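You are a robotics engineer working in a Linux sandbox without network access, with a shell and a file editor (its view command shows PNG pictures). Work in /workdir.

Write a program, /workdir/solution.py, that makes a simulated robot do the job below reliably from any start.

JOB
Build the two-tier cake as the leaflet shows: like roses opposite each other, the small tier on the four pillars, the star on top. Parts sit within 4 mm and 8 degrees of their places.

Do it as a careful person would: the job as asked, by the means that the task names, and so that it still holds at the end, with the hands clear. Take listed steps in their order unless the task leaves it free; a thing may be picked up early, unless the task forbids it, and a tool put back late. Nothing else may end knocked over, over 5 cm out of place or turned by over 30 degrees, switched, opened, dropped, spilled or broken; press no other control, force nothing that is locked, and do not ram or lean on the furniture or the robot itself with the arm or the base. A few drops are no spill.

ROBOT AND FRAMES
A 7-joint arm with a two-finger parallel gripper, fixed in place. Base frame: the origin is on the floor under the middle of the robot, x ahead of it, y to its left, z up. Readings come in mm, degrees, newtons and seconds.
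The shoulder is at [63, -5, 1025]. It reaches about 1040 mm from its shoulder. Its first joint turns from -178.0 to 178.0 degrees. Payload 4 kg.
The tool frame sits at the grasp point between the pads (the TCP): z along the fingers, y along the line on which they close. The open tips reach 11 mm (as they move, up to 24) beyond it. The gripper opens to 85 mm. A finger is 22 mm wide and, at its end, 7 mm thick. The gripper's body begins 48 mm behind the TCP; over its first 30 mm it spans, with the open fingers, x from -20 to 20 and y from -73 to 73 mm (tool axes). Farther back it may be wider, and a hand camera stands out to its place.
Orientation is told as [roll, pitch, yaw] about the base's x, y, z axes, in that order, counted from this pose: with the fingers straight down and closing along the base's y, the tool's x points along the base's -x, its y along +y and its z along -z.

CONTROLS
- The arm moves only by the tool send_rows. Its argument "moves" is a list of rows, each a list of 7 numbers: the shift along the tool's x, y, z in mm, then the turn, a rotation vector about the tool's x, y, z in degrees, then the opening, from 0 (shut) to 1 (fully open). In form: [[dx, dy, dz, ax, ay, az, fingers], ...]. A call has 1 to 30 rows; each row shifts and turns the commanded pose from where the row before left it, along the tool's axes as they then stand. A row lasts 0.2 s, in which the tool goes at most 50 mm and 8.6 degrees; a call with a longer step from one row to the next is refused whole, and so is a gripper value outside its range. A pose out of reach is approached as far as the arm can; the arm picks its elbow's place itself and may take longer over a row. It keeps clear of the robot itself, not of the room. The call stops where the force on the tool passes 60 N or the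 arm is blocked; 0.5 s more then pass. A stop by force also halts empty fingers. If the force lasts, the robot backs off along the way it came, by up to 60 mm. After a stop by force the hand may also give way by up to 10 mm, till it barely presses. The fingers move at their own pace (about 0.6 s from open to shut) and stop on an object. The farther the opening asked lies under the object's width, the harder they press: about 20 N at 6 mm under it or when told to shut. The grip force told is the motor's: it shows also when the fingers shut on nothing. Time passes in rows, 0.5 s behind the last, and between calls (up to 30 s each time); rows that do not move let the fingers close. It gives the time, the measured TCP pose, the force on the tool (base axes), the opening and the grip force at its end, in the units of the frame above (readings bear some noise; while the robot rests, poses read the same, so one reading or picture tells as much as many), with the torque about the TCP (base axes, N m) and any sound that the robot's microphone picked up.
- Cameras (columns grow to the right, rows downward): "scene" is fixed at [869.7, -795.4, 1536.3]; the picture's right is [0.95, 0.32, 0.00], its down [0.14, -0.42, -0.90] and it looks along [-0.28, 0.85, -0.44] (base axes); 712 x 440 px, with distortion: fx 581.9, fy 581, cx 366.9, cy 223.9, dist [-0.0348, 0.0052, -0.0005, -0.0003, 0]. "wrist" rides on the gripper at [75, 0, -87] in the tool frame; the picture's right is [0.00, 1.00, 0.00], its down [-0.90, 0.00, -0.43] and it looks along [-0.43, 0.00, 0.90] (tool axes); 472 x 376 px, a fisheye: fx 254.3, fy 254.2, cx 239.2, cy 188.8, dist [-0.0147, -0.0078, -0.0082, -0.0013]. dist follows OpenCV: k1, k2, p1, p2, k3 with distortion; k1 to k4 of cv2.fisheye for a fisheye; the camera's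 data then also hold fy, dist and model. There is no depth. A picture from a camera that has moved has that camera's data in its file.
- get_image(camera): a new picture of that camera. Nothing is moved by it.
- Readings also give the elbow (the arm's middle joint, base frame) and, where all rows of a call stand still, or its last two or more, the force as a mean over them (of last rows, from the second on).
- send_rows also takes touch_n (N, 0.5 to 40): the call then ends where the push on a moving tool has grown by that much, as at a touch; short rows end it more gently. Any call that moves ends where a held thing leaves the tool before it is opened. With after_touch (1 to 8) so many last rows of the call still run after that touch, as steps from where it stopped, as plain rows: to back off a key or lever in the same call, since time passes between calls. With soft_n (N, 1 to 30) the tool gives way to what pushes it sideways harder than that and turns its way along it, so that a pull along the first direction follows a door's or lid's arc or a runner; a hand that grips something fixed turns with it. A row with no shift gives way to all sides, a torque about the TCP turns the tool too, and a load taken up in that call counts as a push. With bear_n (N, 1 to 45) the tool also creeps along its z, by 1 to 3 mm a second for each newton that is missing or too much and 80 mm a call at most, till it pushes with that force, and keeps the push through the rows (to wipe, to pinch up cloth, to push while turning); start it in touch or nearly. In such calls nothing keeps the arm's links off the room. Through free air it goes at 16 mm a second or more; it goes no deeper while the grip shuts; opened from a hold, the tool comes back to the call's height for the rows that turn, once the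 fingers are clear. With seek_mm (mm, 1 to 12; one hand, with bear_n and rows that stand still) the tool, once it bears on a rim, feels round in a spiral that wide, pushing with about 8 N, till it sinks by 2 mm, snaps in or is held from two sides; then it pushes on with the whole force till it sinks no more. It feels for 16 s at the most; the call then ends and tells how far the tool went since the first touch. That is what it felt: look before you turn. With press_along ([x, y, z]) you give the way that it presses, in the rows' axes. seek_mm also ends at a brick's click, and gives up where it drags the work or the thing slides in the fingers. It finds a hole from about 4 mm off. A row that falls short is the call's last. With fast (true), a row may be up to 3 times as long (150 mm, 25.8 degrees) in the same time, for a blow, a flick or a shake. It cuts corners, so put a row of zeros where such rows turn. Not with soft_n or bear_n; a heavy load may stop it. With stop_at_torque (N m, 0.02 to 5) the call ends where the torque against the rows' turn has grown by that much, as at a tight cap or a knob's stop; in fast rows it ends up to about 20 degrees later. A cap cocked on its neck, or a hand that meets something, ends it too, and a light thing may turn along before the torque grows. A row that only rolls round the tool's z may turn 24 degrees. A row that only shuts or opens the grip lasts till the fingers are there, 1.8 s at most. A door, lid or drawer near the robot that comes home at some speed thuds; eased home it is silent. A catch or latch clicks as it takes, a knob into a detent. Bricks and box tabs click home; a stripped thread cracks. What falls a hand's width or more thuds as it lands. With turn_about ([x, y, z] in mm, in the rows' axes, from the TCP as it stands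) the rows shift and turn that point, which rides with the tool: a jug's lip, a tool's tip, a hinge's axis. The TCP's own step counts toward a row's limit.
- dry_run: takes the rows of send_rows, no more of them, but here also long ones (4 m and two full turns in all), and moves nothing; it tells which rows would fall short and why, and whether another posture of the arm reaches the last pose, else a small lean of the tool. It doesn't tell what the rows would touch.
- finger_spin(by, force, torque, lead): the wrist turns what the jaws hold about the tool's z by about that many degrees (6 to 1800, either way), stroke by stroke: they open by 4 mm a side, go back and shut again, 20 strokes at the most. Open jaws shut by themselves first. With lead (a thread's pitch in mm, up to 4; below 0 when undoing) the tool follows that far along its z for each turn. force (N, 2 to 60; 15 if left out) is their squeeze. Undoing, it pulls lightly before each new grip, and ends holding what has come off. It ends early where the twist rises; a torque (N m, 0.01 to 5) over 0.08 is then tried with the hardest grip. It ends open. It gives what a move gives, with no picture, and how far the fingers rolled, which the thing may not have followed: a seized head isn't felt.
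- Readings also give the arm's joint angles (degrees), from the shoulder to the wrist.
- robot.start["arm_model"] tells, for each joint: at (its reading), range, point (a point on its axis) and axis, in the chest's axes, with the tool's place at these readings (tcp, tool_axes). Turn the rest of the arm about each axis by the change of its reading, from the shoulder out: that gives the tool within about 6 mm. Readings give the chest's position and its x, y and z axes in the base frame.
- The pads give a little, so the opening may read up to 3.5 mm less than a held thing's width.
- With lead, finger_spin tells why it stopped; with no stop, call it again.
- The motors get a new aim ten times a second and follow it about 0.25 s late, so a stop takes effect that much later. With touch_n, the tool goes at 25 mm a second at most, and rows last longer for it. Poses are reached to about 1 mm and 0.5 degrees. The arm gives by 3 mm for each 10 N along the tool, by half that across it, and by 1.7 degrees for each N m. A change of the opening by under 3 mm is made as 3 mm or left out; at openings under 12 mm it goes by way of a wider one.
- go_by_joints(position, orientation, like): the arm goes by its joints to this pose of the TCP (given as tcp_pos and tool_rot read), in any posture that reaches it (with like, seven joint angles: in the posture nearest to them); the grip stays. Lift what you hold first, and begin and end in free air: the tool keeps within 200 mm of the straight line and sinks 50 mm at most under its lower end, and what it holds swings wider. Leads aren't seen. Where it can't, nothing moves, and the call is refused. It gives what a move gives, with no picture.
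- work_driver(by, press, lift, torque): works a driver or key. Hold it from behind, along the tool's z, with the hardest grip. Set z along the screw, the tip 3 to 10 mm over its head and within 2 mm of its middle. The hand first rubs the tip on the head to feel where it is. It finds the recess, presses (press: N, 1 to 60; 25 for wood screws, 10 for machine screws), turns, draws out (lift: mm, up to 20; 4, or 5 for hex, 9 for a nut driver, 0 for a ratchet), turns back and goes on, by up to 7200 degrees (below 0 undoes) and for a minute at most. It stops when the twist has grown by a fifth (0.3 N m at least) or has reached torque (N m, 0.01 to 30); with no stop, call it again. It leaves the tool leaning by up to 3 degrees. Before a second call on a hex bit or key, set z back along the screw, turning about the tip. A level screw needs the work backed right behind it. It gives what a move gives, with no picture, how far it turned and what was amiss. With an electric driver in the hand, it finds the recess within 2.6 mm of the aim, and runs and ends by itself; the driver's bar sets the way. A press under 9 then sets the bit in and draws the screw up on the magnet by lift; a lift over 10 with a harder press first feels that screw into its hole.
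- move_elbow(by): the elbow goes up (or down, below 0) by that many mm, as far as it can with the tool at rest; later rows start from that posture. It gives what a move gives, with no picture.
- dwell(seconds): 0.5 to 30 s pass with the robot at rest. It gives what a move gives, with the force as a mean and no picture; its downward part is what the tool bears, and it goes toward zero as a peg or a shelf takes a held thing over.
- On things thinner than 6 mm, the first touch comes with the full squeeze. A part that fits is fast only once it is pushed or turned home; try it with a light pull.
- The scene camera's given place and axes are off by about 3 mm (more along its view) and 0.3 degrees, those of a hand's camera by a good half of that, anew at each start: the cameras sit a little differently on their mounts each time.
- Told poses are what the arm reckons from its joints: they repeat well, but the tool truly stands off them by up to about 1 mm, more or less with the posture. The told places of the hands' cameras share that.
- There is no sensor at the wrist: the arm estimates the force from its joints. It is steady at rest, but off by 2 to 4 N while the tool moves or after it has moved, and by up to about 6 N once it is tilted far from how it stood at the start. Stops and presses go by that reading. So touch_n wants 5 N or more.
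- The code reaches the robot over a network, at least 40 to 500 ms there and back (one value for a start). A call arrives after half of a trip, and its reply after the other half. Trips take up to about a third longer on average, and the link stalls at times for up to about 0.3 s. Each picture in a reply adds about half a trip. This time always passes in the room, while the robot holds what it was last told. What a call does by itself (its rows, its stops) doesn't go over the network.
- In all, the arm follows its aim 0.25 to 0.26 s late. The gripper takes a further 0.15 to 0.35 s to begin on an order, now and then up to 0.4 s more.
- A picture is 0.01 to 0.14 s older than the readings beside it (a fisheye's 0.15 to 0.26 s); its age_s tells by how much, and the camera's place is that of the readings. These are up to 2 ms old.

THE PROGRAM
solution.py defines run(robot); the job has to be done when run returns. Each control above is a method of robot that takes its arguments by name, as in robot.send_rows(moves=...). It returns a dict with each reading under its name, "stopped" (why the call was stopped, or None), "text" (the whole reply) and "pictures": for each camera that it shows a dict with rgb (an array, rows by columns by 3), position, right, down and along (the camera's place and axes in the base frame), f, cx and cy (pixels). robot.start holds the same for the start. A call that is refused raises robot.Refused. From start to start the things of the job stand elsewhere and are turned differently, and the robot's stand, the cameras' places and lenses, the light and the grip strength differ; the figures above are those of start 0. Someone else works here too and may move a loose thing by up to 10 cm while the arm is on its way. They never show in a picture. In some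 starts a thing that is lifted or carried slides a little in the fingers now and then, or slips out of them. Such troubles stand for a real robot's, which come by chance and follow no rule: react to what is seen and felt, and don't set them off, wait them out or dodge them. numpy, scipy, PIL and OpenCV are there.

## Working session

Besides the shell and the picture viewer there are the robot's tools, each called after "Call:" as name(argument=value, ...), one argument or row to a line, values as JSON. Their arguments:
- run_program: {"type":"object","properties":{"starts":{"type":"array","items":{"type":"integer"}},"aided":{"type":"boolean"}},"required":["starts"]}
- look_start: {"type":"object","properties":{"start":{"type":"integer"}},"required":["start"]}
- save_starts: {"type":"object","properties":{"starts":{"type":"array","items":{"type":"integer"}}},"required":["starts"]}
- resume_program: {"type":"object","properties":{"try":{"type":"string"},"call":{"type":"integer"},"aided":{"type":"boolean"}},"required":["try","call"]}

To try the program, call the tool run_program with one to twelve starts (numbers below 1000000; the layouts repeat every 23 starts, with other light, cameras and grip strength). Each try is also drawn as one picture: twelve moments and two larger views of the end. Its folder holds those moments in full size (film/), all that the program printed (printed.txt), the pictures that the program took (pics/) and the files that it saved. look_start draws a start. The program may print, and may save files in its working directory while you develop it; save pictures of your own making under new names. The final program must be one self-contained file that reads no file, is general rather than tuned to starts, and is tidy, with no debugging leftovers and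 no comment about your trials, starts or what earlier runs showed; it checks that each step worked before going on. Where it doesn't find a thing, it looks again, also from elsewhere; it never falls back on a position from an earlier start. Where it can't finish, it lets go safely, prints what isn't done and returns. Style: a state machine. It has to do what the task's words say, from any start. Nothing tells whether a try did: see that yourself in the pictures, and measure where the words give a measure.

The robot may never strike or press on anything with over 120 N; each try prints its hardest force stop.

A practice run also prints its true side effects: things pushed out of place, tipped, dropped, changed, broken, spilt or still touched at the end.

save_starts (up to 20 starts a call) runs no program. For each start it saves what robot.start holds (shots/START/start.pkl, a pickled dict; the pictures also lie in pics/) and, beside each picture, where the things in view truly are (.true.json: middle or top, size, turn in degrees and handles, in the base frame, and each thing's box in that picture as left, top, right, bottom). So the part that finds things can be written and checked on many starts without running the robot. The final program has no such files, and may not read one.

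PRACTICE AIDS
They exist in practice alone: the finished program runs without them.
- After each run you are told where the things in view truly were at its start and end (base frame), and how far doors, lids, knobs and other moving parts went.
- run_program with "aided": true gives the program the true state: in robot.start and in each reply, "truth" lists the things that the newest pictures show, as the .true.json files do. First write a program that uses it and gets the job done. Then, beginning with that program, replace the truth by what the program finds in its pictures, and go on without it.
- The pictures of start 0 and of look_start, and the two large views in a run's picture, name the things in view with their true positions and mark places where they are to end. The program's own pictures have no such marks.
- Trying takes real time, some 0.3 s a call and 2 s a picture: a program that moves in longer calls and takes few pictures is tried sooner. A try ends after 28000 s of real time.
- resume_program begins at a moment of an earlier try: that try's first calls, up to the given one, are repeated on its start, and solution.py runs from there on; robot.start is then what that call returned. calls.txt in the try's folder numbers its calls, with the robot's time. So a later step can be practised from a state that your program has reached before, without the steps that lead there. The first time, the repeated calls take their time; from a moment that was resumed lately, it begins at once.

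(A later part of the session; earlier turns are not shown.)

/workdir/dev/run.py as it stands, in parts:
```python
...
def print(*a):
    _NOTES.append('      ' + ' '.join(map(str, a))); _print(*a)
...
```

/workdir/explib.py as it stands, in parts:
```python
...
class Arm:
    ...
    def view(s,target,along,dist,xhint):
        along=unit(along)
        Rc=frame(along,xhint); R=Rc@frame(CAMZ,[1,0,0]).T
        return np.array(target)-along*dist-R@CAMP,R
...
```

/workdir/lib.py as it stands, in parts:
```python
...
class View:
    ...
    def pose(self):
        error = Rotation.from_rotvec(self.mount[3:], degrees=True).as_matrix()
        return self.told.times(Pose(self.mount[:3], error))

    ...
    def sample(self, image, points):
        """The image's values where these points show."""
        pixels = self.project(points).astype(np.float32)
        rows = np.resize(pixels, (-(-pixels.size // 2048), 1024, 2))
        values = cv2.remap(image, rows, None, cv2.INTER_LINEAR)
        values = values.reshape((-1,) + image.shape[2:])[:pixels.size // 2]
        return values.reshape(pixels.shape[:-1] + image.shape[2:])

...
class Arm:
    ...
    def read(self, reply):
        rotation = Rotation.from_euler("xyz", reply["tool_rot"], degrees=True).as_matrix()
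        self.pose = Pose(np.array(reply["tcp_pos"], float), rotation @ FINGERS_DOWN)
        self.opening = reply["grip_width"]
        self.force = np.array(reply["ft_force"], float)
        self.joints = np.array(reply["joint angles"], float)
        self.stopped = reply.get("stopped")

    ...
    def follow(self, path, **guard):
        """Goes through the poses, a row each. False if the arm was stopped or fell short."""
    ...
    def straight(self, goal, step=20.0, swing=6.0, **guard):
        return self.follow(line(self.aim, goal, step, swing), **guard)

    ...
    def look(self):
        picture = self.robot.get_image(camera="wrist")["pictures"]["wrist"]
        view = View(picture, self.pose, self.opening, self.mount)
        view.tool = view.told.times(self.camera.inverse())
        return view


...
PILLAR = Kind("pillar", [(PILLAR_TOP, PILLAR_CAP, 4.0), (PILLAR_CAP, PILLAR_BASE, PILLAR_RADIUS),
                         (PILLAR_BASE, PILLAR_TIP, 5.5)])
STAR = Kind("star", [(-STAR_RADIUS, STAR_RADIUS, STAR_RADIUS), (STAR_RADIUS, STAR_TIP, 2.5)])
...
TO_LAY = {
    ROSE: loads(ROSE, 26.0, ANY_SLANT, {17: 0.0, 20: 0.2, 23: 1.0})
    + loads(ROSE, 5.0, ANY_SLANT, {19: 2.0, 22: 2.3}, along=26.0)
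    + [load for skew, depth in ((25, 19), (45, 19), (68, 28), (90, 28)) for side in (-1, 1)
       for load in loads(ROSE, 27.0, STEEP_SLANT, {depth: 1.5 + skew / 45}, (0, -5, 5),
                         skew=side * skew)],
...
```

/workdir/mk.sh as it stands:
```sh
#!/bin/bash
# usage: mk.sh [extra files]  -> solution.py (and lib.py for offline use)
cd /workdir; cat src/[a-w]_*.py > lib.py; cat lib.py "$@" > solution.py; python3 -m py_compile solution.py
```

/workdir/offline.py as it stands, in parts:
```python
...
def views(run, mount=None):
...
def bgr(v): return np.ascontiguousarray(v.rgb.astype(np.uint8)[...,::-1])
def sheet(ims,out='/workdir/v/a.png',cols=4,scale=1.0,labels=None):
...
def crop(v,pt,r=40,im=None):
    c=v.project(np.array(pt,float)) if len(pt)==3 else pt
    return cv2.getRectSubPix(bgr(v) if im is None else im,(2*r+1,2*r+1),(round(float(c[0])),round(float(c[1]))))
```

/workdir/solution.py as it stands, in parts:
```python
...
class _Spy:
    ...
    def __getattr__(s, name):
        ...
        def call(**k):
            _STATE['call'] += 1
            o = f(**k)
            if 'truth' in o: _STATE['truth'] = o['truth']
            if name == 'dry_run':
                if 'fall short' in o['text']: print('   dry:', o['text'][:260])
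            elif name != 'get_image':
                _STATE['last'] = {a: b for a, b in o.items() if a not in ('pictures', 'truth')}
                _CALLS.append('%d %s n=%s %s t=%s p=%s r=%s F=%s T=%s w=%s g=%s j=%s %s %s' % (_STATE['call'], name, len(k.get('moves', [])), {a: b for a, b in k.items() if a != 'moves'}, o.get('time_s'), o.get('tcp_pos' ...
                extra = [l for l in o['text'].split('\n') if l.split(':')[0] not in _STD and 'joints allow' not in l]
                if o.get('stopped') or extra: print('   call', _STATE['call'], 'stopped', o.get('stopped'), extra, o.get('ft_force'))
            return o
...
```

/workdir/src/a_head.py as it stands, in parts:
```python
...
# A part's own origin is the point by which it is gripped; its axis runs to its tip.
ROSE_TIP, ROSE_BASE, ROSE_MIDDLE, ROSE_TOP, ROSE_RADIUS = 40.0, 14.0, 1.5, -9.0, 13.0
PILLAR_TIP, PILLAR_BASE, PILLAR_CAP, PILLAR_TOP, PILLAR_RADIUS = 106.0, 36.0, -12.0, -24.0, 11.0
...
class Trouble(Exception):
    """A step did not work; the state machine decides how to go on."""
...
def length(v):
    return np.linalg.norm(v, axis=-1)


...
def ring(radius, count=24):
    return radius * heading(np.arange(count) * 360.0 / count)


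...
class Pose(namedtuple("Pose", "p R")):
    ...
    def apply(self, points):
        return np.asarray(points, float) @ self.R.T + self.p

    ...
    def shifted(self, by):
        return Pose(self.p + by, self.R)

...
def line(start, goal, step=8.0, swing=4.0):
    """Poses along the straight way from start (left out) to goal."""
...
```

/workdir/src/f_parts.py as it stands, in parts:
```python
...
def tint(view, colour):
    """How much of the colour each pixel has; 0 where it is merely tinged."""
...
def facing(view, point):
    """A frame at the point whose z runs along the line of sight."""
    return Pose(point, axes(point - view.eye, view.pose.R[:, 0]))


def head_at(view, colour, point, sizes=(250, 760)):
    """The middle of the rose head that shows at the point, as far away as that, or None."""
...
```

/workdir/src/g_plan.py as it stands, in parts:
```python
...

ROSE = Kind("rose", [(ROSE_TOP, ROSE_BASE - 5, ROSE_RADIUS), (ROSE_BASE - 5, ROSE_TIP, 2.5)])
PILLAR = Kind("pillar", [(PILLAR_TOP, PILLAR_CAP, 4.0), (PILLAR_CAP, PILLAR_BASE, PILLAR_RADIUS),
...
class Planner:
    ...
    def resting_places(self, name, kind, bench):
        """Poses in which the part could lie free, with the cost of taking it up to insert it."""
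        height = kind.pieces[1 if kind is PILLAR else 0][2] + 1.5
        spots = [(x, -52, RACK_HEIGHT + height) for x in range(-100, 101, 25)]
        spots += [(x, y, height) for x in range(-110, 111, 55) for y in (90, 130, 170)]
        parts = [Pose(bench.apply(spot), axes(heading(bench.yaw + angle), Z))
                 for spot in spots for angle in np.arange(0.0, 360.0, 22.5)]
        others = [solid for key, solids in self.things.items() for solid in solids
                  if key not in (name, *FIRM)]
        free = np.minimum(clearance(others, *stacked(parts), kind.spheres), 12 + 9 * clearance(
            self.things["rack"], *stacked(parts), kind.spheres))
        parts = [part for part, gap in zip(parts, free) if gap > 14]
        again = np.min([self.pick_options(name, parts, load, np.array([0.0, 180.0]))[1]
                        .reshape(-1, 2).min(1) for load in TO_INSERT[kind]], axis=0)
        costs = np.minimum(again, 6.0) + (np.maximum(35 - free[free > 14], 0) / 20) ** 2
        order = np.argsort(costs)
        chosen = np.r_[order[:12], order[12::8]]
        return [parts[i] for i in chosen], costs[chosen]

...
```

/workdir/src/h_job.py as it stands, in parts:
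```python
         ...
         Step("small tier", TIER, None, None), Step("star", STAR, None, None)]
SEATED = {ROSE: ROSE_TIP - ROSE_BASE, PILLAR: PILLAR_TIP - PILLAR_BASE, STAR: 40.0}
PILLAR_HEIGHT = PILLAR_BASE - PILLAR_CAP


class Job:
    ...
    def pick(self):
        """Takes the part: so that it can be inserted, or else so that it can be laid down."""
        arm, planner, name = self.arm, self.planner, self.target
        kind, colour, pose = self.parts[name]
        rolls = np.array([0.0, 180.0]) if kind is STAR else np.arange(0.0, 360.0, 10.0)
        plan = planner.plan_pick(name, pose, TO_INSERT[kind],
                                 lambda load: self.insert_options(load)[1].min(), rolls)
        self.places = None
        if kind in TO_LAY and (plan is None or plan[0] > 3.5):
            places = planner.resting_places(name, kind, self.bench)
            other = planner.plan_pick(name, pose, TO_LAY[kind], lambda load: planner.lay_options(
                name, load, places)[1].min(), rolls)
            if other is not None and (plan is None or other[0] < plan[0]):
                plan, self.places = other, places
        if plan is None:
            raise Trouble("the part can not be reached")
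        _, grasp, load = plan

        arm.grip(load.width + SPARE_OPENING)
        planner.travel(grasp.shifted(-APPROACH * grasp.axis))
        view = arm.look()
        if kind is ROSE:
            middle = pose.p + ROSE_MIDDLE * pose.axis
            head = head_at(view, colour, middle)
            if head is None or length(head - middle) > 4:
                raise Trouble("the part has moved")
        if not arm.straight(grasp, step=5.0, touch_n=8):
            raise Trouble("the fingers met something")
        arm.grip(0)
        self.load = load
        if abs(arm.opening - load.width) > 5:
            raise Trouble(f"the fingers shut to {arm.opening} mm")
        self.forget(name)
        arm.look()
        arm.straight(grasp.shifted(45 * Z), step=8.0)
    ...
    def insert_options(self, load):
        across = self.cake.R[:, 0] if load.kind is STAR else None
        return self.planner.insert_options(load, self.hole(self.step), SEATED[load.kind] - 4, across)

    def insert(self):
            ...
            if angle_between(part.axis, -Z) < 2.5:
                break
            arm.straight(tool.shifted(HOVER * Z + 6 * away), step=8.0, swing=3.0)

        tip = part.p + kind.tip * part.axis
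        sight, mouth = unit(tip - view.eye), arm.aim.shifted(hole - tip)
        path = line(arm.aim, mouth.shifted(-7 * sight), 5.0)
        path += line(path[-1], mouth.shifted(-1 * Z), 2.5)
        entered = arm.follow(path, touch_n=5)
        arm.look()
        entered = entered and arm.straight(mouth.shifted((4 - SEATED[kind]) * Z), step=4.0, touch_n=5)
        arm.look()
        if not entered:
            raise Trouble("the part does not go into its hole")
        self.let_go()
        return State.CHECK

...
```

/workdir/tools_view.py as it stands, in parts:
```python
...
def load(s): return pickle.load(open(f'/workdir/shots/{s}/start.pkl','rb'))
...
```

```bash
cd /workdir && cat runs/008_start9/notes.txt; tail -12 runs/008_start9/moves.txt | cut -c1-260
sed -i "s/if l.split(':')\[0\] not in _STD and 'joints allow' not in l\]/if l.split(':')[0] not in _STD and 'joints allow' not in l and 'mean force' not in l and not l.startswith('stopped')]/; s/'stopped', o.get('stopped'), extra/(o.get('stopped') or '')[:70], extra/" dev/hooks.py
cat > sv.py <<'E'
# usage: sv.py run i j k-l ...  -> sheet of logged views
from offline import *
import sys
a=sys.argv[1:]; V=views(a[0]); idx=[]; kw=dict(cols=3,scale=1.0); cr=None
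for s in a[1:]:
    if s.startswith('c='): kw['cols']=int(s[2:])
    elif s.startswith('s='): kw['scale']=float(s[2:])
    elif s.startswith('r='): cr=int(s[2:])
    elif '-' in s: x,y=map(int,s.split('-')); idx+=range(x,min(y+1,len(V)))
    else: idx.append(int(s))
ims=[bgr(V[i]) if cr is None else crop(V[i],V[i].tool.apply([5,0,45]),cr) for i in idx]
sheet(ims,labels=['%d %s'%(i,V[i].tag.split('/')[-1]) for i in idx],**kw)
E
python3 sv.py 008 11-40 c=5 s=0.6
```

```text
/survey c0 v0-11 cpu3 t40.7 
back pink rose/choose c33 v11-11 cpu0 t40.7 
         call 34 stopped None ['mean force: [-0.34, 0.1, -0.91]'] [-0.3, 0.1, -0.9]
back pink rose/find c33 v11-14 cpu0 t51.1 [-70.6 166.1  13.7] tilt 90
         call 44 stopped None ['mean force: [0.62, -0.23, -0.99]'] [0.8, -0.3, -0.9]
         call 49 stopped None ['mean force: [-0.27, -0.04, -0.42]'] [-0.3, -0.2, -0.1]
back pink rose/pick c43 v14-17 cpu2 t63.5 hold [ 0.  0. 17.] ax [1.0, 0.0, 0.0] w 25.9
         call 56 stopped None ['mean force: [-0.28, 0.31, -0.62]'] [-0.3, 0.3, -0.6]
back pink rose/lay c52 v17-18 cpu0 t72.2 
back pink rose/choose c58 v18-18 cpu0 t72.2 
         call 59 stopped None ['mean force: [0.54, 0.91, -0.84]'] [0.6, 0.8, -0.9]
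back pink rose/find c58 v18-21 cpu1 t83.5 [ 55.5 156.7  15.8] tilt 86
         call 69 stopped None ['mean force: [0.18, 1.26, -0.98]'] [0.5, 1.7, -1.0]
         call 74 stopped None ['mean force: [-2.78, -0.16, 0.14]'] [-2.7, -0.1, 0.2]
back pink rose/pick c68 v21-24 cpu1 t96.0 hold [ 0.  0. 19.] ax [0.47, 0.0, 0.88] w 25.9
         call 83 stopped stopped in row 6: the force on the tool changed by as much as was asked; the commanded pose now lies on the row's line, as far along as the tool got ["stopped in row 6: the force on the tool changed by as much as was asked; the commanded pose now lies on the row's line, as far along as the tool got"] [1.1, 1.1, 0.1]
back pink rose/insert c77 v24-27 cpu1 t104.8 hold [-1.6  0.5 17.7] ax [0.49, -0.01, 0.87] w 25.2
      back pink rose: the part does not go into its hole
back pink rose/recover c84 v27-27 cpu0 t104.8 hold [-1.6  0.5 17.7] ax [0.49, -0.01, 0.87] w 25.2
      Not done: back pink rose, left yellow rose, right yellow rose, front pink rose, back left pillar, back right pillar, front left pillar, front right pillar, small tier, star
back pink rose/finish c84 v27-27 cpu0 t104.8 hold [-1.6  0.5 17.7] ax [0.49, -0.01, 0.87] w 25.2
59 send_rows n=1 {} t=73.8 p=[690.7, 168.0, 926.6] r=[0.2, 0.1, 134.9] F=[0.6, 0.8, -0.9] T=[-0.12, -0.01, -0.18] w=85.0 g=0.0 j=[20.2, 54.2, 16.5, 42.9, -13.2, 84.3, -54.1] None ['mean force: [0.54, 0.91, -0.84]', "joints allow a turn about the tool's z of: [
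61 send_rows n=12 {} t=76.8 p=[603.5, 192.3, 989.1] r=[16.6, 22.1, -166.8] F=[-1.7, 0.3, -1.9] T=[0.04, -0.44, -0.18] w=85.0 g=0.1 j=[42.2, 28.7, 17.0, 86.7, 17.9, 50.3, -28.0] None ["joints allow a turn about the tool's z of: [210.0, -230.0]"]
64 send_rows n=13 {} t=80.2 p=[644.2, 164.7, 1011.1] r=[-15.5, 0.0, 127.0] F=[-1.8, -0.7, -0.5] T=[0.17, -0.36, -0.18] w=85.0 g=0.0 j=[22.3, 32.5, 17.6, 71.4, -18.5, 64.5, -55.3] None ["joints allow a turn about the tool's z of: [140.0, -270.0]"]
67 send_rows n=13 {} t=83.5 p=[700.6, 172.8, 1003.0] r=[1.6, 3.7, -169.5] F=[-0.3, 0.8, -1.2] T=[-0.13, -0.25, -0.13] w=85.0 g=0.0 j=[17.9, 51.7, 7.7, 33.5, -4.2, 91.4, -3.2] None ["joints allow a turn about the tool's z of: [180.0, -190.0]"]
69 send_rows n=1 {} t=86.0 p=[700.4, 173.4, 1003.5] r=[1.7, 3.4, -169.6] F=[0.5, 1.7, -1.0] T=[-0.28, -0.1, -0.13] w=36.8 g=0.1 j=[18.0, 52.3, 7.7, 32.3, -4.2, 92.4, -3.3] None ['mean force: [0.18, 1.26, -0.98]', "joints allow a turn about the tool's z of: [18
71 send_rows n=16 {} t=89.8 p=[644.0, 196.1, 899.4] r=[0.9, 57.9, 136.0] F=[-2.1, 0.3, -0.7] T=[-0.09, -0.21, 0.19] w=36.8 g=0.0 j=[70.0, 60.5, 50.4, 84.6, 22.7, 44.3, -101.7] None ["joints allow a turn about the tool's z of: [130.0, -300.0]"]
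73 send_rows n=10 {'touch_n': 8} t=92.5 p=[670.8, 169.2, 875.4] r=[1.0, 57.9, 136.1] F=[-2.6, -0.2, 0.0] T=[0.12, -0.28, 0.05] w=36.8 g=0.0 j=[65.9, 63.3, 50.2, 84.4, 22.7, 39.7, -101.8] None ["joints allow a turn about the tool's z of: [130.0, -300.0]"]
74 send_rows n=1 {} t=93.9 p=[670.7, 169.4, 875.7] r=[1.0, 57.9, 136.0] F=[-2.7, -0.1, 0.2] T=[0.11, -0.28, 0.05] w=25.9 g=41.3 j=[65.9, 63.2, 50.2, 84.4, 22.7, 39.7, -101.8] None ['mean force: [-2.78, -0.16, 0.14]', "joints allow a turn about the tool's z of:
76 send_rows n=7 {} t=96.0 p=[670.6, 168.9, 921.6] r=[0.9, 57.9, 136.0] F=[-1.8, 0.6, -0.9] T=[-0.09, -0.33, 0.17] w=25.9 g=40.9 j=[66.1, 58.5, 50.8, 83.7, 23.5, 42.9, -98.1] None ["joints allow a turn about the tool's z of: [140.0, -300.0]"]
79 send_rows n=17 {} t=100.5 p=[438.1, 388.8, 1008.8] r=[-0.1, -27.6, 109.7] F=[0.9, 0.3, -0.6] T=[0.14, 0.0, -0.03] w=25.2 g=41.1 j=[44.0, 29.2, 21.4, 82.6, -40.1, 71.6, -82.0] None ["joints allow a turn about the tool's z of: [100.0, -330.0]"]
81 send_rows n=9 {'touch_n': 5} t=103.0 p=[438.6, 384.8, 986.1] r=[0.0, -28.0, 109.6] F=[0.6, -0.5, -1.1] T=[0.2, -0.06, -0.2] w=25.2 g=40.5 j=[43.0, 30.3, 20.7, 85.5, -41.4, 68.8, -79.0] None ["joints allow a turn about the tool's z of: [110.0, -330.0]"]
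83 send_rows n=7 {'touch_n': 5} t=104.8 p=[439.7, 384.5, 971.7] r=[0.0, -28.1, 109.7] F=[1.1, 1.1, 0.1] T=[-0.04, -0.16, -0.04] w=25.2 g=41.7 j=[42.5, 31.2, 20.1, 86.8, -42.2, 67.0, -77.4] stopped in row 6: the force on the tool changed by as much as was asked
```

View /workdir/v/a.png

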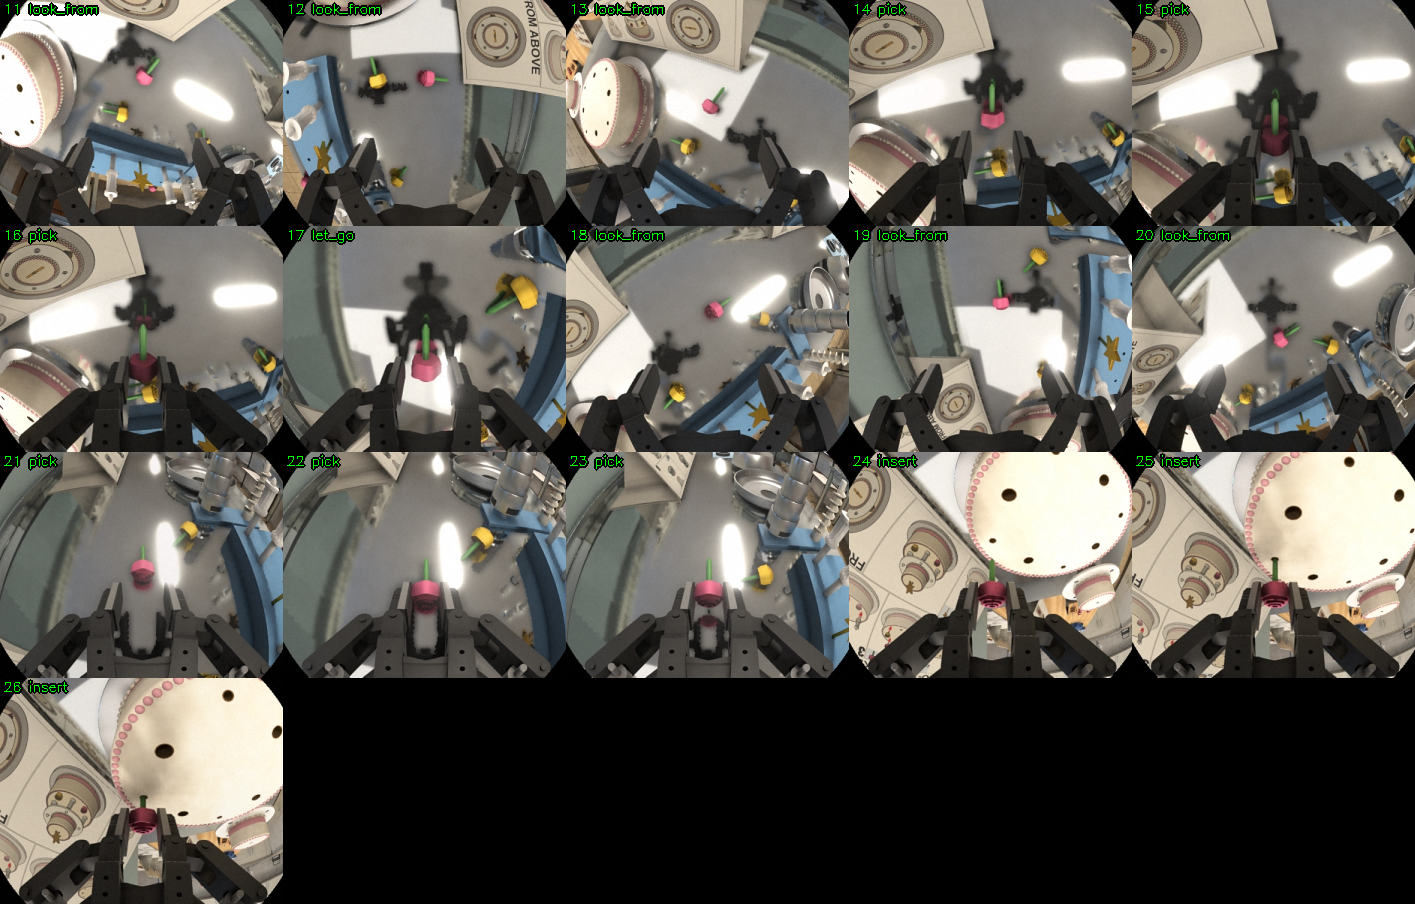

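```bash
cd /workdir && python3 sv.py 008 22-26 c=5 s=2.5 r=55
```

```text
(no output)
```

View /workdir/v/a.png

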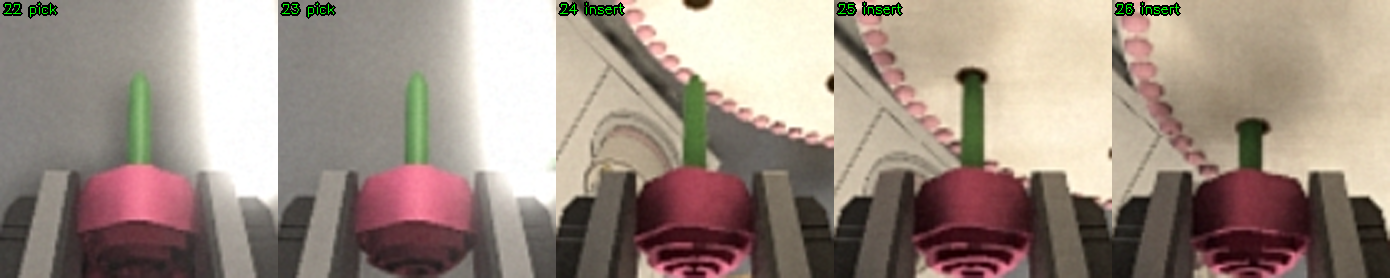

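```bash
cd /workdir && python3 - <<'E'
s=open('src/h_job.py').read()
s=s.replace('''        entered = arm.follow(path, touch_n=5)
        arm.look()
        entered = entered and arm.straight(mouth.shifted((4 - SEATED[kind]) * Z), step=4.0, touch_n=5)
        arm.look()
        if not entered:
''','''        path += line(path[-1], mouth.shifted((5 - SEATED[kind]) * Z), 4.0)
        arm.follow(path, touch_n=5)
        arm.look()
        print('depth', mouth.p[2] - arm.pose.p[2])
        if mouth.p[2] - arm.pose.p[2] < 0.35 * SEATED[kind]:
''')
open('src/h_job.py','w').write(s)
E
./mk.sh dev/hooks.py dev/run.py
```

```text
(no output)
```

Call:
run_program(
  starts=[9],
  aided=true,
)

```text
start 9: the program ran to its end; ended at 235 s after 187 calls; force stops 0; side effects: none; picture: runs/009_start9/film.png
truly, at the start (base frame, mm): large cake tier middle [376.0, 343.0, 891.0], turned -51.0 degrees; small cake tier middle [150.0, 468.0, 921.0], turned -45.0 degrees; cake pillar middle [453.0, 165.0, 920.0], turned -45.0 degrees; pink sugar rose middle [532.0, -60.0, 863.0], turned -69.0 degrees; cake pillar middle [489.0, 129.0, 920.0], turned -45.0 degrees; pink sugar rose middle [612.0, 263.0, 863.0], turned -56.0 degrees; cake pillar middle [576.0, 45.0, 920.0], turned -45.0 degrees; yellow sugar rose middle [531.0, 212.0, 863.0], turned 54.0 degrees; cake pillar middle [611.0, 7.0, 920.0], turned -45.0 degrees; yellow sugar rose middle [685.0, 76.0, 859.0], turned -4.0 degrees; star topper middle [532.0, 84.0, 904.0], turned -45.0 degrees; fountain auger middle [627.0, -80.0, 928.0], turned -45.0 degrees; fountain column middle [691.0, -16.0, 930.0], turned -45.0 degrees; fountain basin middle [774.0, -142.0, 868.0], turned -45.0 degrees
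truly, at the end (base frame, mm): large cake tier middle [376.0, 343.0, 891.0], turned -51.0 degrees; small cake tier middle [150.0, 468.0, 921.0], turned -45.0 degrees; cake pillar middle [453.0, 165.0, 920.0], turned -45.0 degrees; pink sugar rose middle [532.0, -60.0, 863.0], turned -69.0 degrees; cake pillar middle [489.0, 129.0, 920.0], turned -45.0 degrees; pink sugar rose middle [436.0, 392.0, 926.0], turned -154.0 degrees; cake pillar middle [576.0, 45.0, 920.0], turned -45.0 degrees; yellow sugar rose middle [706.0, 158.0, 863.0], turned -136.0 degrees; cake pillar middle [611.0, 7.0, 920.0], turned -45.0 degrees; yellow sugar rose middle [667.0, 85.0, 859.0], turned 115.0 degrees; star topper middle [532.0, 84.0, 904.0], turned -45.0 degrees; fountain column middle [691.0, -16.0, 930.0], turned -45.0 degrees; fountain auger middle [627.0, -80.0, 928.0], turned -45.0 degrees; cake leaflet middle [575.0, 508.0, 983.0], turned -43.0 degrees; fountain basin middle [774.0, -142.0, 868.0], turned -45.0 degrees
depth 20.535229794257475
left yellow rose: the part has moved
left yellow rose: the part has moved
left yellow rose: the part has moved
left yellow rose: the part has moved
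left yellow rose: the part has moved
Not done: left yellow rose, right yellow rose, front pink rose, back left pillar, back right pillar, front left pillar, front right pillar, small tier, star
```

```bash
cd /workdir && grep -v choose runs/009_start9/notes.txt | head -24;  python3 sv.py 009 26-45 c=5 s=0.6
```

```text
/survey c0 v0-11 cpu3 t40.7 
back pink rose/find c33 v11-14 cpu0 t51.1 [-70.8 166.7  14.4] tilt 89
back pink rose/pick c43 v14-17 cpu2 t63.4 hold [ 0.  0. 17.] ax [1.0, 0.0, 0.0] w 25.9
back pink rose/lay c52 v17-18 cpu0 t72.3 
back pink rose/find c58 v18-21 cpu1 t83.6 [ 56.  170.6  15.8] tilt 85
back pink rose/pick c68 v21-24 cpu1 t96.0 hold [ 0.  0. 19.] ax [0.34, 0.0, 0.94] w 25.9
      depth 20.535229794257475
back pink rose/insert c77 v24-27 cpu1 t106.9 
back pink rose/check c85 v27-29 cpu0 t115.5 
left yellow rose/find c92 v29-32 cpu0 t125.9 [-73.8  90.4  14.7] tilt 85
left yellow rose/pick c102 v32-35 cpu3 t138.1 hold [ 0.  0. 17.] ax [-1.0, 0.0, 0.0] w 25.9
left yellow rose/lay c111 v35-36 cpu0 t148.9 
left yellow rose/find c117 v36-39 cpu0 t161.0 [ 59.  174.   14.9] tilt 87
left yellow rose/pick c127 v39-40 cpu0 t167.3 
      left yellow rose: the part has moved
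left yellow rose/recover c131 v40-40 cpu0 t167.3 
left yellow rose/find c131 v40-43 cpu0 t177.0 [ 59.8 173.7  14.4] tilt 87
left yellow rose/pick c141 v43-44 cpu0 t182.7 
      left yellow rose: the part has moved
left yellow rose/recover c145 v44-44 cpu0 t182.7 
left yellow rose/find c145 v44-47 cpu0 t194.5 [ 58.8 173.8  13.8] tilt 87
left yellow rose/pick c155 v47-48 cpu0 t200.9 
      left yellow rose: the part has moved
left yellow rose/recover c159 v48-48 cpu0 t200.9 
```

View /workdir/v/a.png

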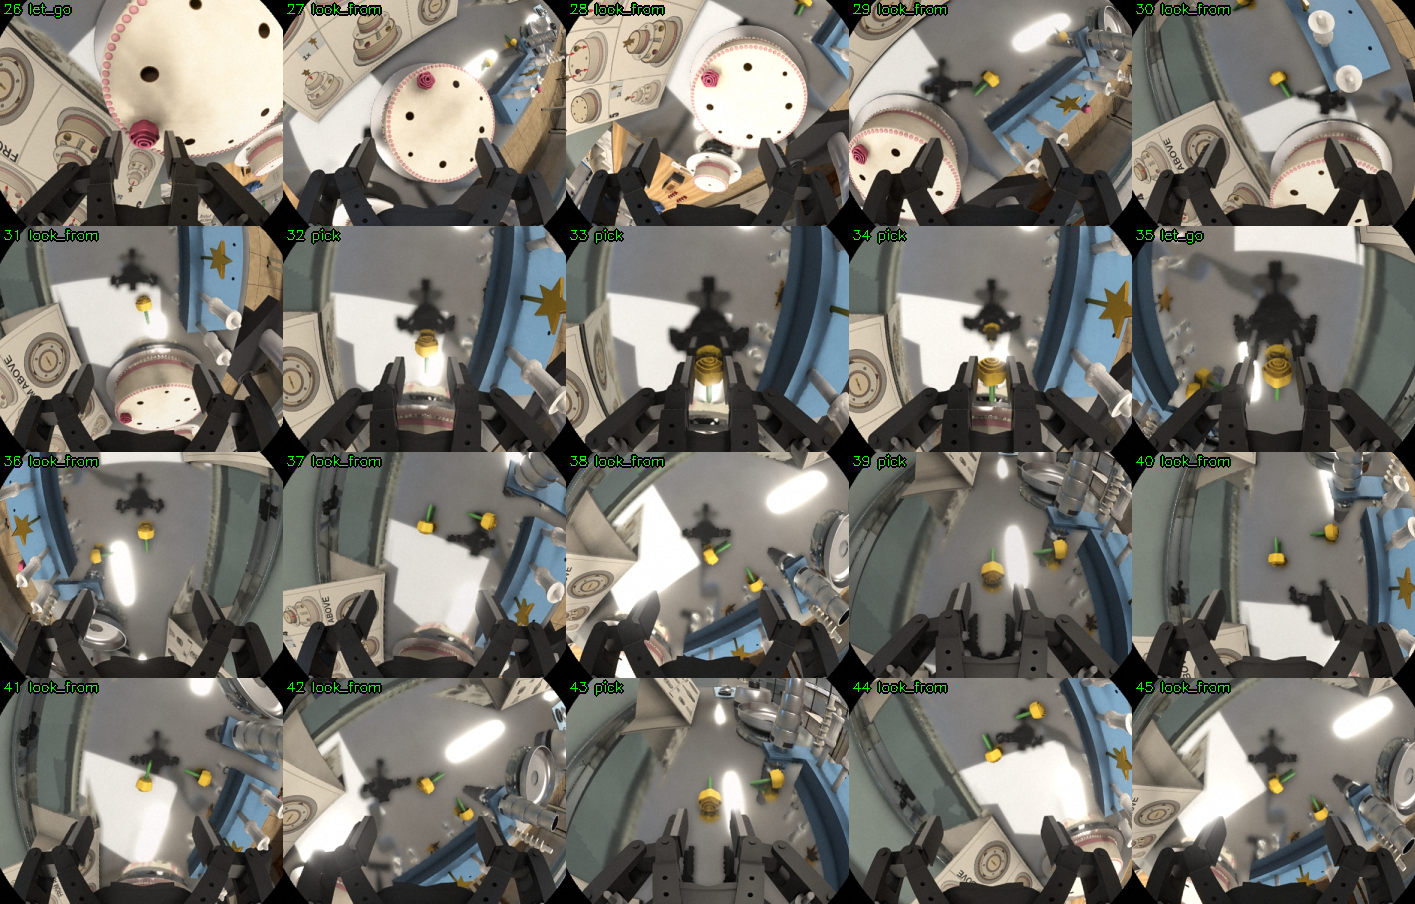

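```bash
cd /workdir && cat > tr.py <<'E'
# truth changes over the views of an aided run
from offline import *
import sys
V=views(sys.argv[1]); seen=set()
for v in V:
    for t in v.truth or []:
        k=(t['name'],tuple(t['centre']),t.get('tilt'))
        if k not in seen and (v.n>10 or len(sys.argv)>2): print(v.n,v.tag.split('/')[-2:],v.last['time_s'],t['name'],t['centre'],t['yaw'],t.get('tilt'))
        seen.add(k)
E
python3 tr.py 009 | head -50
```

```text
16 ['g', 'pick'] 63.4 pink sugar rose [611.0, 263.0, 908.0] -56.0 90
17 ['lay', 'let_go'] 70.3 pink sugar rose [702.0, 158.0, 863.0] -135.0 90
23 ['g', 'pick'] 96.0 pink sugar rose [702.0, 158.0, 908.0] -135.0 90
23 ['g', 'pick'] 96.0 yellow sugar rose [667.0, 84.0, 859.0] 113.0 71
24 ['g', 'insert'] 100.5 pink sugar rose [436.0, 400.0, 978.0] -169.0 5
24 ['g', 'insert'] 100.5 yellow sugar rose [667.0, 85.0, 859.0] 115.0 71
25 ['g', 'insert'] 104.0 pink sugar rose [437.0, 393.0, 933.0] -155.0 5
26 ['insert', 'let_go'] 105.1 pink sugar rose [436.0, 392.0, 926.0] -154.0 0
34 ['g', 'pick'] 138.1 yellow sugar rose [531.0, 212.0, 909.0] 54.0 90
35 ['lay', 'let_go'] 147.1 yellow sugar rose [706.0, 158.0, 863.0] -136.0 90
```

```bash
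cd /workdir && python3 - <<'E'
s=open('src/a_head.py').read()
s=s.replace("40.0, 14.0, 1.5, -9.0, 13.0","40.0, 9.5, 1.5, -9.0, 13.0")
open('src/a_head.py','w').write(s)
s=open('src/g_plan.py').read()
s=s.replace("ROSE_BASE - 5","ROSE_BASE")
s=s.replace("costs = np.minimum(again, 6.0) + (np.maximum(35 - free[free > 14], 0) / 20) ** 2","costs = np.minimum(again, 6.0) + (np.maximum(45 - free[free > 14], 0) / 20) ** 2")
open('src/g_plan.py','w').write(s)
s=open('src/f_parts.py').read()
s+='''

def rose_shows(view, colour, rose):
    """Whether the head's colour fills the place where the rose should be."""
    points = facing(view, rose.p).apply(np.concatenate([ring(radius, 16) for radius in (4, 7.5)]))
    amount = view.sample(tint(view, colour), points)
    return np.mean(amount > max(6, 0.15 * np.percentile(amount, 80))) > 0.85
'''
open('src/f_parts.py','w').write(s)
s=open('src/h_job.py').read()
s=s.replace('''        if kind is ROSE:
            middle = pose.p + ROSE_MIDDLE * pose.axis
            head = head_at(view, colour, middle)
            if head is None or length(head - middle) > 4:
                raise Trouble("the part has moved")
''','''        if kind is ROSE and not rose_shows(view, colour, pose):
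            raise Trouble("the part has moved")
''')
open('src/h_job.py','w').write(s)
E
./mk.sh dev/hooks.py dev/run.py
```

```text
(no output)
```

Call:
run_program(
  starts=[9],
  aided=true,
)

```text
start 9: the program ran to its end; ended at 223 s after 183 calls; force stops 0; side effects: none; picture: runs/010_start9/film.png
truly, at the start (base frame, mm): large cake tier middle [376.0, 343.0, 891.0], turned -51.0 degrees; small cake tier middle [150.0, 468.0, 921.0], turned -45.0 degrees; cake pillar middle [453.0, 165.0, 920.0], turned -45.0 degrees; pink sugar rose middle [532.0, -60.0, 863.0], turned -69.0 degrees; cake pillar middle [489.0, 129.0, 920.0], turned -45.0 degrees; pink sugar rose middle [612.0, 263.0, 863.0], turned -56.0 degrees; cake pillar middle [576.0, 45.0, 920.0], turned -45.0 degrees; yellow sugar rose middle [531.0, 212.0, 863.0], turned 54.0 degrees; cake pillar middle [611.0, 7.0, 920.0], turned -45.0 degrees; yellow sugar rose middle [685.0, 76.0, 859.0], turned -4.0 degrees; star topper middle [532.0, 84.0, 904.0], turned -45.0 degrees; fountain auger middle [627.0, -80.0, 928.0], turned -45.0 degrees; fountain column middle [691.0, -16.0, 930.0], turned -45.0 degrees; fountain basin middle [774.0, -142.0, 868.0], turned -45.0 degrees
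truly, at the end (base frame, mm): large cake tier middle [376.0, 343.0, 891.0], turned -51.0 degrees; small cake tier middle [150.0, 468.0, 921.0], turned -45.0 degrees; cake pillar middle [453.0, 165.0, 920.0], turned -45.0 degrees; pink sugar rose middle [532.0, -60.0, 863.0], turned -69.0 degrees; cake pillar middle [489.0, 129.0, 920.0], turned -45.0 degrees; pink sugar rose middle [695.0, 151.0, 863.0], turned -136.0 degrees; cake pillar middle [576.0, 45.0, 920.0], turned -45.0 degrees; yellow sugar rose middle [531.0, 212.0, 863.0], turned 54.0 degrees; cake pillar middle [611.0, 7.0, 920.0], turned -45.0 degrees; yellow sugar rose middle [667.0, 85.0, 859.0], turned 115.0 degrees; star topper middle [532.0, 84.0, 904.0], turned -45.0 degrees; fountain column middle [691.0, -16.0, 930.0], turned -45.0 degrees; fountain auger middle [627.0, -80.0, 928.0], turned -45.0 degrees; fountain basin middle [774.0, -142.0, 868.0], turned -45.0 degrees; cake leaflet middle [575.0, 508.0, 983.0], turned -43.0 degrees
Not done: back pink rose, left yellow rose, right yellow rose, front pink rose, back left pillar, back right pillar, front left pillar, front right pillar, small tier, star
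```

```bash
cd /workdir && python3 - <<'E'
s=open('src/h_job.py').read()
s=s.replace("STAR: 40.0}\n","STAR: 40.0}\nGUIDED = {ROSE: 20.0, PILLAR: 66.0, STAR: 25.0}      # how deep a tip goes while it is held\n")
s=s.replace("SEATED[load.kind] - 4, across","GUIDED[load.kind], across").replace("mouth.shifted((5 - SEATED[kind]) * Z)","mouth.shifted(-GUIDED[kind] * Z)").replace("0.35 * SEATED[kind]","0.45 * GUIDED[kind]")
s=s.replace("if kind in TO_LAY and (plan is None or plan[0] > 3.5):","if kind in TO_LAY and (plan is None or plan[0] > 2.5 + self.tries[self.step]):")
open('src/h_job.py','w').write(s)
E
./mk.sh dev/hooks.py dev/run.py
```

```text
(no output)
```

Call:
run_program(
  starts=[9],
  aided=true,
)

```text
start 9: the program ran to its end; ended at 123 s after 100 calls; force stops 0; side effects: none; picture: runs/011_start9/film.png
truly, at the start (base frame, mm): large cake tier middle [376.0, 343.0, 891.0], turned -51.0 degrees; small cake tier middle [150.0, 468.0, 921.0], turned -45.0 degrees; cake pillar middle [453.0, 165.0, 920.0], turned -45.0 degrees; pink sugar rose middle [532.0, -60.0, 863.0], turned -69.0 degrees; cake pillar middle [489.0, 129.0, 920.0], turned -45.0 degrees; pink sugar rose middle [612.0, 263.0, 863.0], turned -56.0 degrees; cake pillar middle [576.0, 45.0, 920.0], turned -45.0 degrees; yellow sugar rose middle [531.0, 212.0, 863.0], turned 54.0 degrees; cake pillar middle [611.0, 7.0, 920.0], turned -45.0 degrees; yellow sugar rose middle [685.0, 76.0, 859.0], turned -4.0 degrees; star topper middle [532.0, 84.0, 904.0], turned -45.0 degrees; fountain auger middle [627.0, -80.0, 928.0], turned -45.0 degrees; fountain column middle [691.0, -16.0, 930.0], turned -45.0 degrees; fountain basin middle [774.0, -142.0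, 868.0], turned -45.0 degrees
truly, at the end (base frame, mm): large cake tier middle [376.0, 343.0, 891.0], turned -51.0 degrees; small cake tier middle [150.0, 468.0, 921.0], turned -45.0 degrees; cake pillar middle [453.0, 165.0, 920.0], turned -45.0 degrees; pink sugar rose middle [532.0, -60.0, 863.0], turned -69.0 degrees; cake pillar middle [489.0, 129.0, 920.0], turned -45.0 degrees; pink sugar rose middle [751.0, 69.0, 863.0], turned -153.0 degrees; cake pillar middle [576.0, 45.0, 920.0], turned -45.0 degrees; yellow sugar rose middle [531.0, 212.0, 863.0], turned 54.0 degrees; cake pillar middle [611.0, 7.0, 920.0], turned -45.0 degrees; yellow sugar rose middle [667.0, 85.0, 859.0], turned 115.0 degrees; star topper middle [532.0, 84.0, 904.0], turned -45.0 degrees; fountain column middle [691.0, -16.0, 930.0], turned -45.0 degrees; fountain auger middle [627.0, -80.0, 928.0], turned -45.0 degrees; fountain basin middle [774.0, -142.0, 868.0], turned -45.0 degrees; cake leaflet middle [575.0, 508.0, 983.0], turned -43.0 degrees
back pink rose: the part has moved
back pink rose: the part is not where it was
   call 100 stopped in row 12: the held thing left the tool; the commanded pose is [] [0.3, 0.4, -0.4]
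back pink rose: the arm did not arrive (stopped in row 12: the held thing left the tool; the commanded pose is now the measured one)
Not done: back pink rose, left yellow rose, right yellow rose, front pink rose, back left pillar, back right pillar, front left pillar, front right pillar, small tier, star
```

```bash
cd /workdir && grep -v choose runs/011_start9/notes.txt | head -24; python3 tr.py 011;  python3 sv.py 011 14-33 c=5 s=0.6; tail -4 runs/011_start9/moves.txt | cut -c1-230
```

```text
/survey c0 v0-11 cpu3 t40.7 
back pink rose/find c33 v11-14 cpu0 t51.1 [-71.  166.4  13.2] tilt 90
back pink rose/pick c43 v14-17 cpu2 t63.9 hold [ 0.  0. 17.] ax [1.0, 0.0, 0.0] w 25.9
back pink rose/lay c52 v17-18 cpu0 t72.4 
back pink rose/find c58 v18-21 cpu0 t83.7 [ 55.9 173.6  15.2] tilt 86
back pink rose/pick c68 v21-22 cpu0 t90.0 
      back pink rose: the part has moved
back pink rose/recover c72 v22-22 cpu0 t90.0 
back pink rose/find c72 v22-25 cpu0 t99.8 
      back pink rose: the part is not where it was
back pink rose/recover c82 v25-25 cpu0 t99.8 
back pink rose/find c82 v25-27 cpu0 t107.7 [134.2 172.5  15.7] tilt 85
back pink rose/pick c89 v27-30 cpu2 t120.2 hold [ 0.  0. 20.] ax [-1.0, 0.0, 0.0] w 25.2
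         call 100 stopped in row 12: the held thing left the tool; the commanded pose is [] [0.3, 0.4, -0.4]
back pink rose/lay c98 v30-30 cpu0 t123.2 hold [ 0.  0. 20.] ax [-1.0, 0.0, 0.0] w 0.0
      back pink rose: the arm did not arrive (stopped in row 12: the held thing left the tool; the commanded pose is now the measured one)
back pink rose/recover c100 v30-30 cpu0 t123.2 hold [ 0.  0. 20.] ax [-1.0, 0.0, 0.0] w 0.0
      Not done: back pink rose, left yellow rose, right yellow rose, front pink rose, back left pillar, back right pillar, front left pillar, front right pillar, small tier, star
back pink rose/finish c100 v30-30 cpu0 t123.2 hold [ 0.  0. 20.] ax [-1.0, 0.0, 0.0] w 0.0
16 ['g', 'pick'] 63.9 pink sugar rose [612.0, 263.0, 908.0] -56.0 90
17 ['lay', 'let_go'] 70.6 pink sugar rose [700.0, 155.0, 863.0] -135.0 90
18 ['look_round', 'look_from'] 77.0 pink sugar rose [705.0, 160.0, 863.0] -135.0 90
21 ['g', 'pick'] 90.0 pink sugar rose [741.0, 102.0, 863.0] 147.0 90
21 ['g', 'pick'] 90.0 yellow sugar rose [669.0, 83.0, 859.0] 105.0 71
22 ['look_round', 'look_from'] 94.1 yellow sugar rose [667.0, 85.0, 859.0] 115.0 71
25 ['look_round', 'look_from'] 104.3 fountain leaflet [1107.0, -46.0, 983.0] -45.0 0
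28 ['g', 'pick'] 118.2 pink sugar rose [742.0, 102.0, 863.0] 147.0 90
29 ['g', 'pick'] 120.2 pink sugar rose [742.0, 101.0, 908.0] 147.0 90
94 send_rows n=10 {'touch_n': 8} t=117.0 p=[745.0, 113.3, 884.9] r=[9.5, 5.0, -122.2] F=[0.2, -0.6, 0.1] T=[0.12, -0.1, 0.02] w=36.8 g=0.0 j=[8.3, 53.5, -5.8, 52.9, 8.6, 63.7, 43.0] None ["joints allow a turn about the tool's z of
95 send_rows n=1 {} t=118.2 p=[745.1, 113.3, 885.1] r=[9.6, 5.0, -122.2] F=[0.2, -0.7, 0.4] T=[0.14, -0.13, 0.03] w=25.2 g=40.6 j=[8.3, 53.4, -5.8, 52.9, 8.6, 63.7, 43.0] None ['mean force: [0.12, -0.69, 0.14]', "joints allow a tu
97 send_rows n=7 {} t=120.2 p=[745.0, 112.9, 930.4] r=[9.5, 5.0, -122.2] F=[-1.1, 0.1, -0.2] T=[0.04, -0.24, -0.15] w=25.2 g=41.0 j=[8.3, 51.6, -6.1, 48.2, 8.3, 70.1, 43.6] None ["joints allow a turn about the tool's z of: [240.0,
100 send_rows n=14 {} t=123.2 p=[695.1, 162.7, 915.8] r=[0.6, -0.7, -50.8] F=[0.3, 0.4, -0.4] T=[0.04, -0.13, -0.08] w=0.0 g=33.0 j=[7.7, 55.6, -20.7, 44.0, 17.6, 81.7, 107.1] stopped in row 12: the held thing left the tool; the c
```

View /workdir/v/a.png

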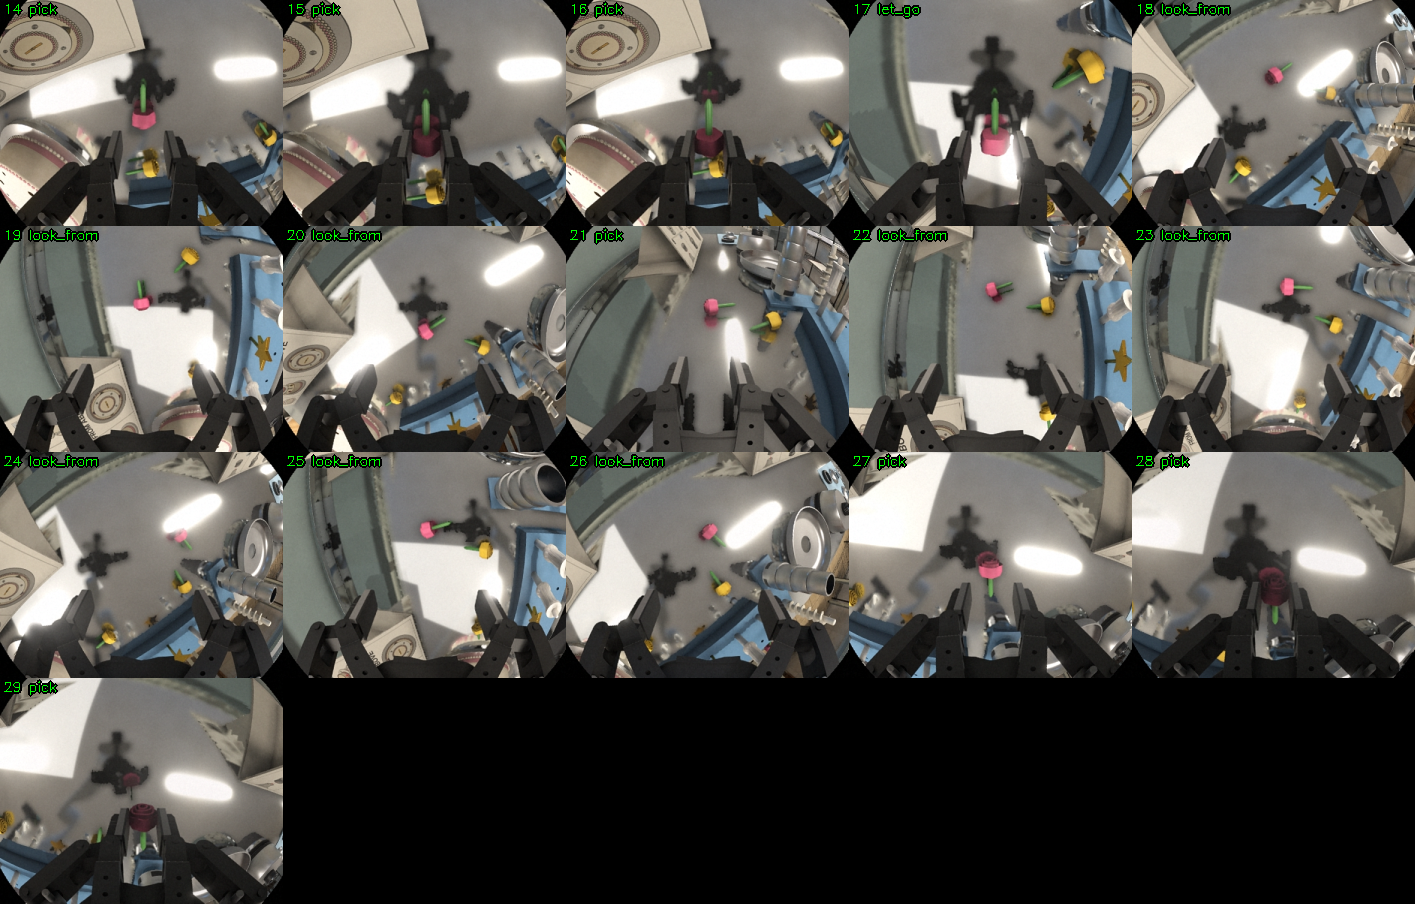

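```bash
cd /workdir && cat > dev/skip.py <<'E'
_SKIP = ("back pink rose", "left yellow rose", "right yellow rose", "front pink rose")
E
./mk.sh dev/hooks.py dev/skip.py dev/run.py
```

```text
(no output)
```

Call:
run_program(
  starts=[0],
  aided=true,
)

```text
start 0: the program ran to its end; ended at 301 s after 247 calls; force stops 0; side effects: tc upper broken; picture: runs/012_start0/film.png
truly, at the start (base frame, mm): large cake tier middle [472.0, 375.0, 891.0], turned -41.0 degrees; small cake tier middle [256.0, 503.0, 921.0], turned -45.0 degrees; cake pillar middle [559.0, 201.0, 920.0], turned -45.0 degrees; pink sugar rose middle [568.0, 54.0, 863.0], turned -121.0 degrees; cake pillar middle [595.0, 164.0, 920.0], turned -45.0 degrees; pink sugar rose middle [688.0, 231.0, 863.0], turned -135.0 degrees; cake pillar middle [682.0, 80.0, 920.0], turned -45.0 degrees; yellow sugar rose middle [714.0, 163.0, 863.0], turned 116.0 degrees; cake pillar middle [717.0, 42.0, 920.0], turned -45.0 degrees; yellow sugar rose middle [659.0, 16.0, 880.0], turned -45.0 degrees; star topper middle [638.0, 120.0, 904.0], turned -45.0 degrees
truly, at the end (base frame, mm): large cake tier middle [472.0, 374.0, 891.0], turned -41.0 degrees; small cake tier middle [472.0, 376.0, 1006.0], turned -41.0 degrees; pink sugar rose middle [568.0, 54.0, 863.0], turned -121.0 degrees; cake pillar middle [538.0, 378.0, 927.0], turned -86.0 degrees; pink sugar rose middle [768.0, 303.0, 863.0], turned 52.0 degrees; cake pillar middle [406.0, 369.0, 927.0], turned 5.0 degrees; yellow sugar rose middle [714.0, 163.0, 863.0], turned 116.0 degrees; cake pillar middle [476.0, 308.0, 927.0], turned -5.0 degrees; yellow sugar rose middle [659.0, 16.0, 880.0], turned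 -45.0 degrees; star topper middle [651.0, 226.0, 853.0], turned -127.0 degrees; cake leaflet middle [701.0, 517.0, 983.0], turned -41.0 degrees
depth 65.91260189568811
depth 64.70355393906743
depth 63.61382778722259
depth 63.406134283335405
   call 236 stopped in row 14: the force on the tool changed by as much as was ask [] [-1.7, 1.1, 2.6]
depth 12.231334494541443
   call 238  ['heard: thud'] [-1.3, 1.4, 2.1]
The cake is built.
```

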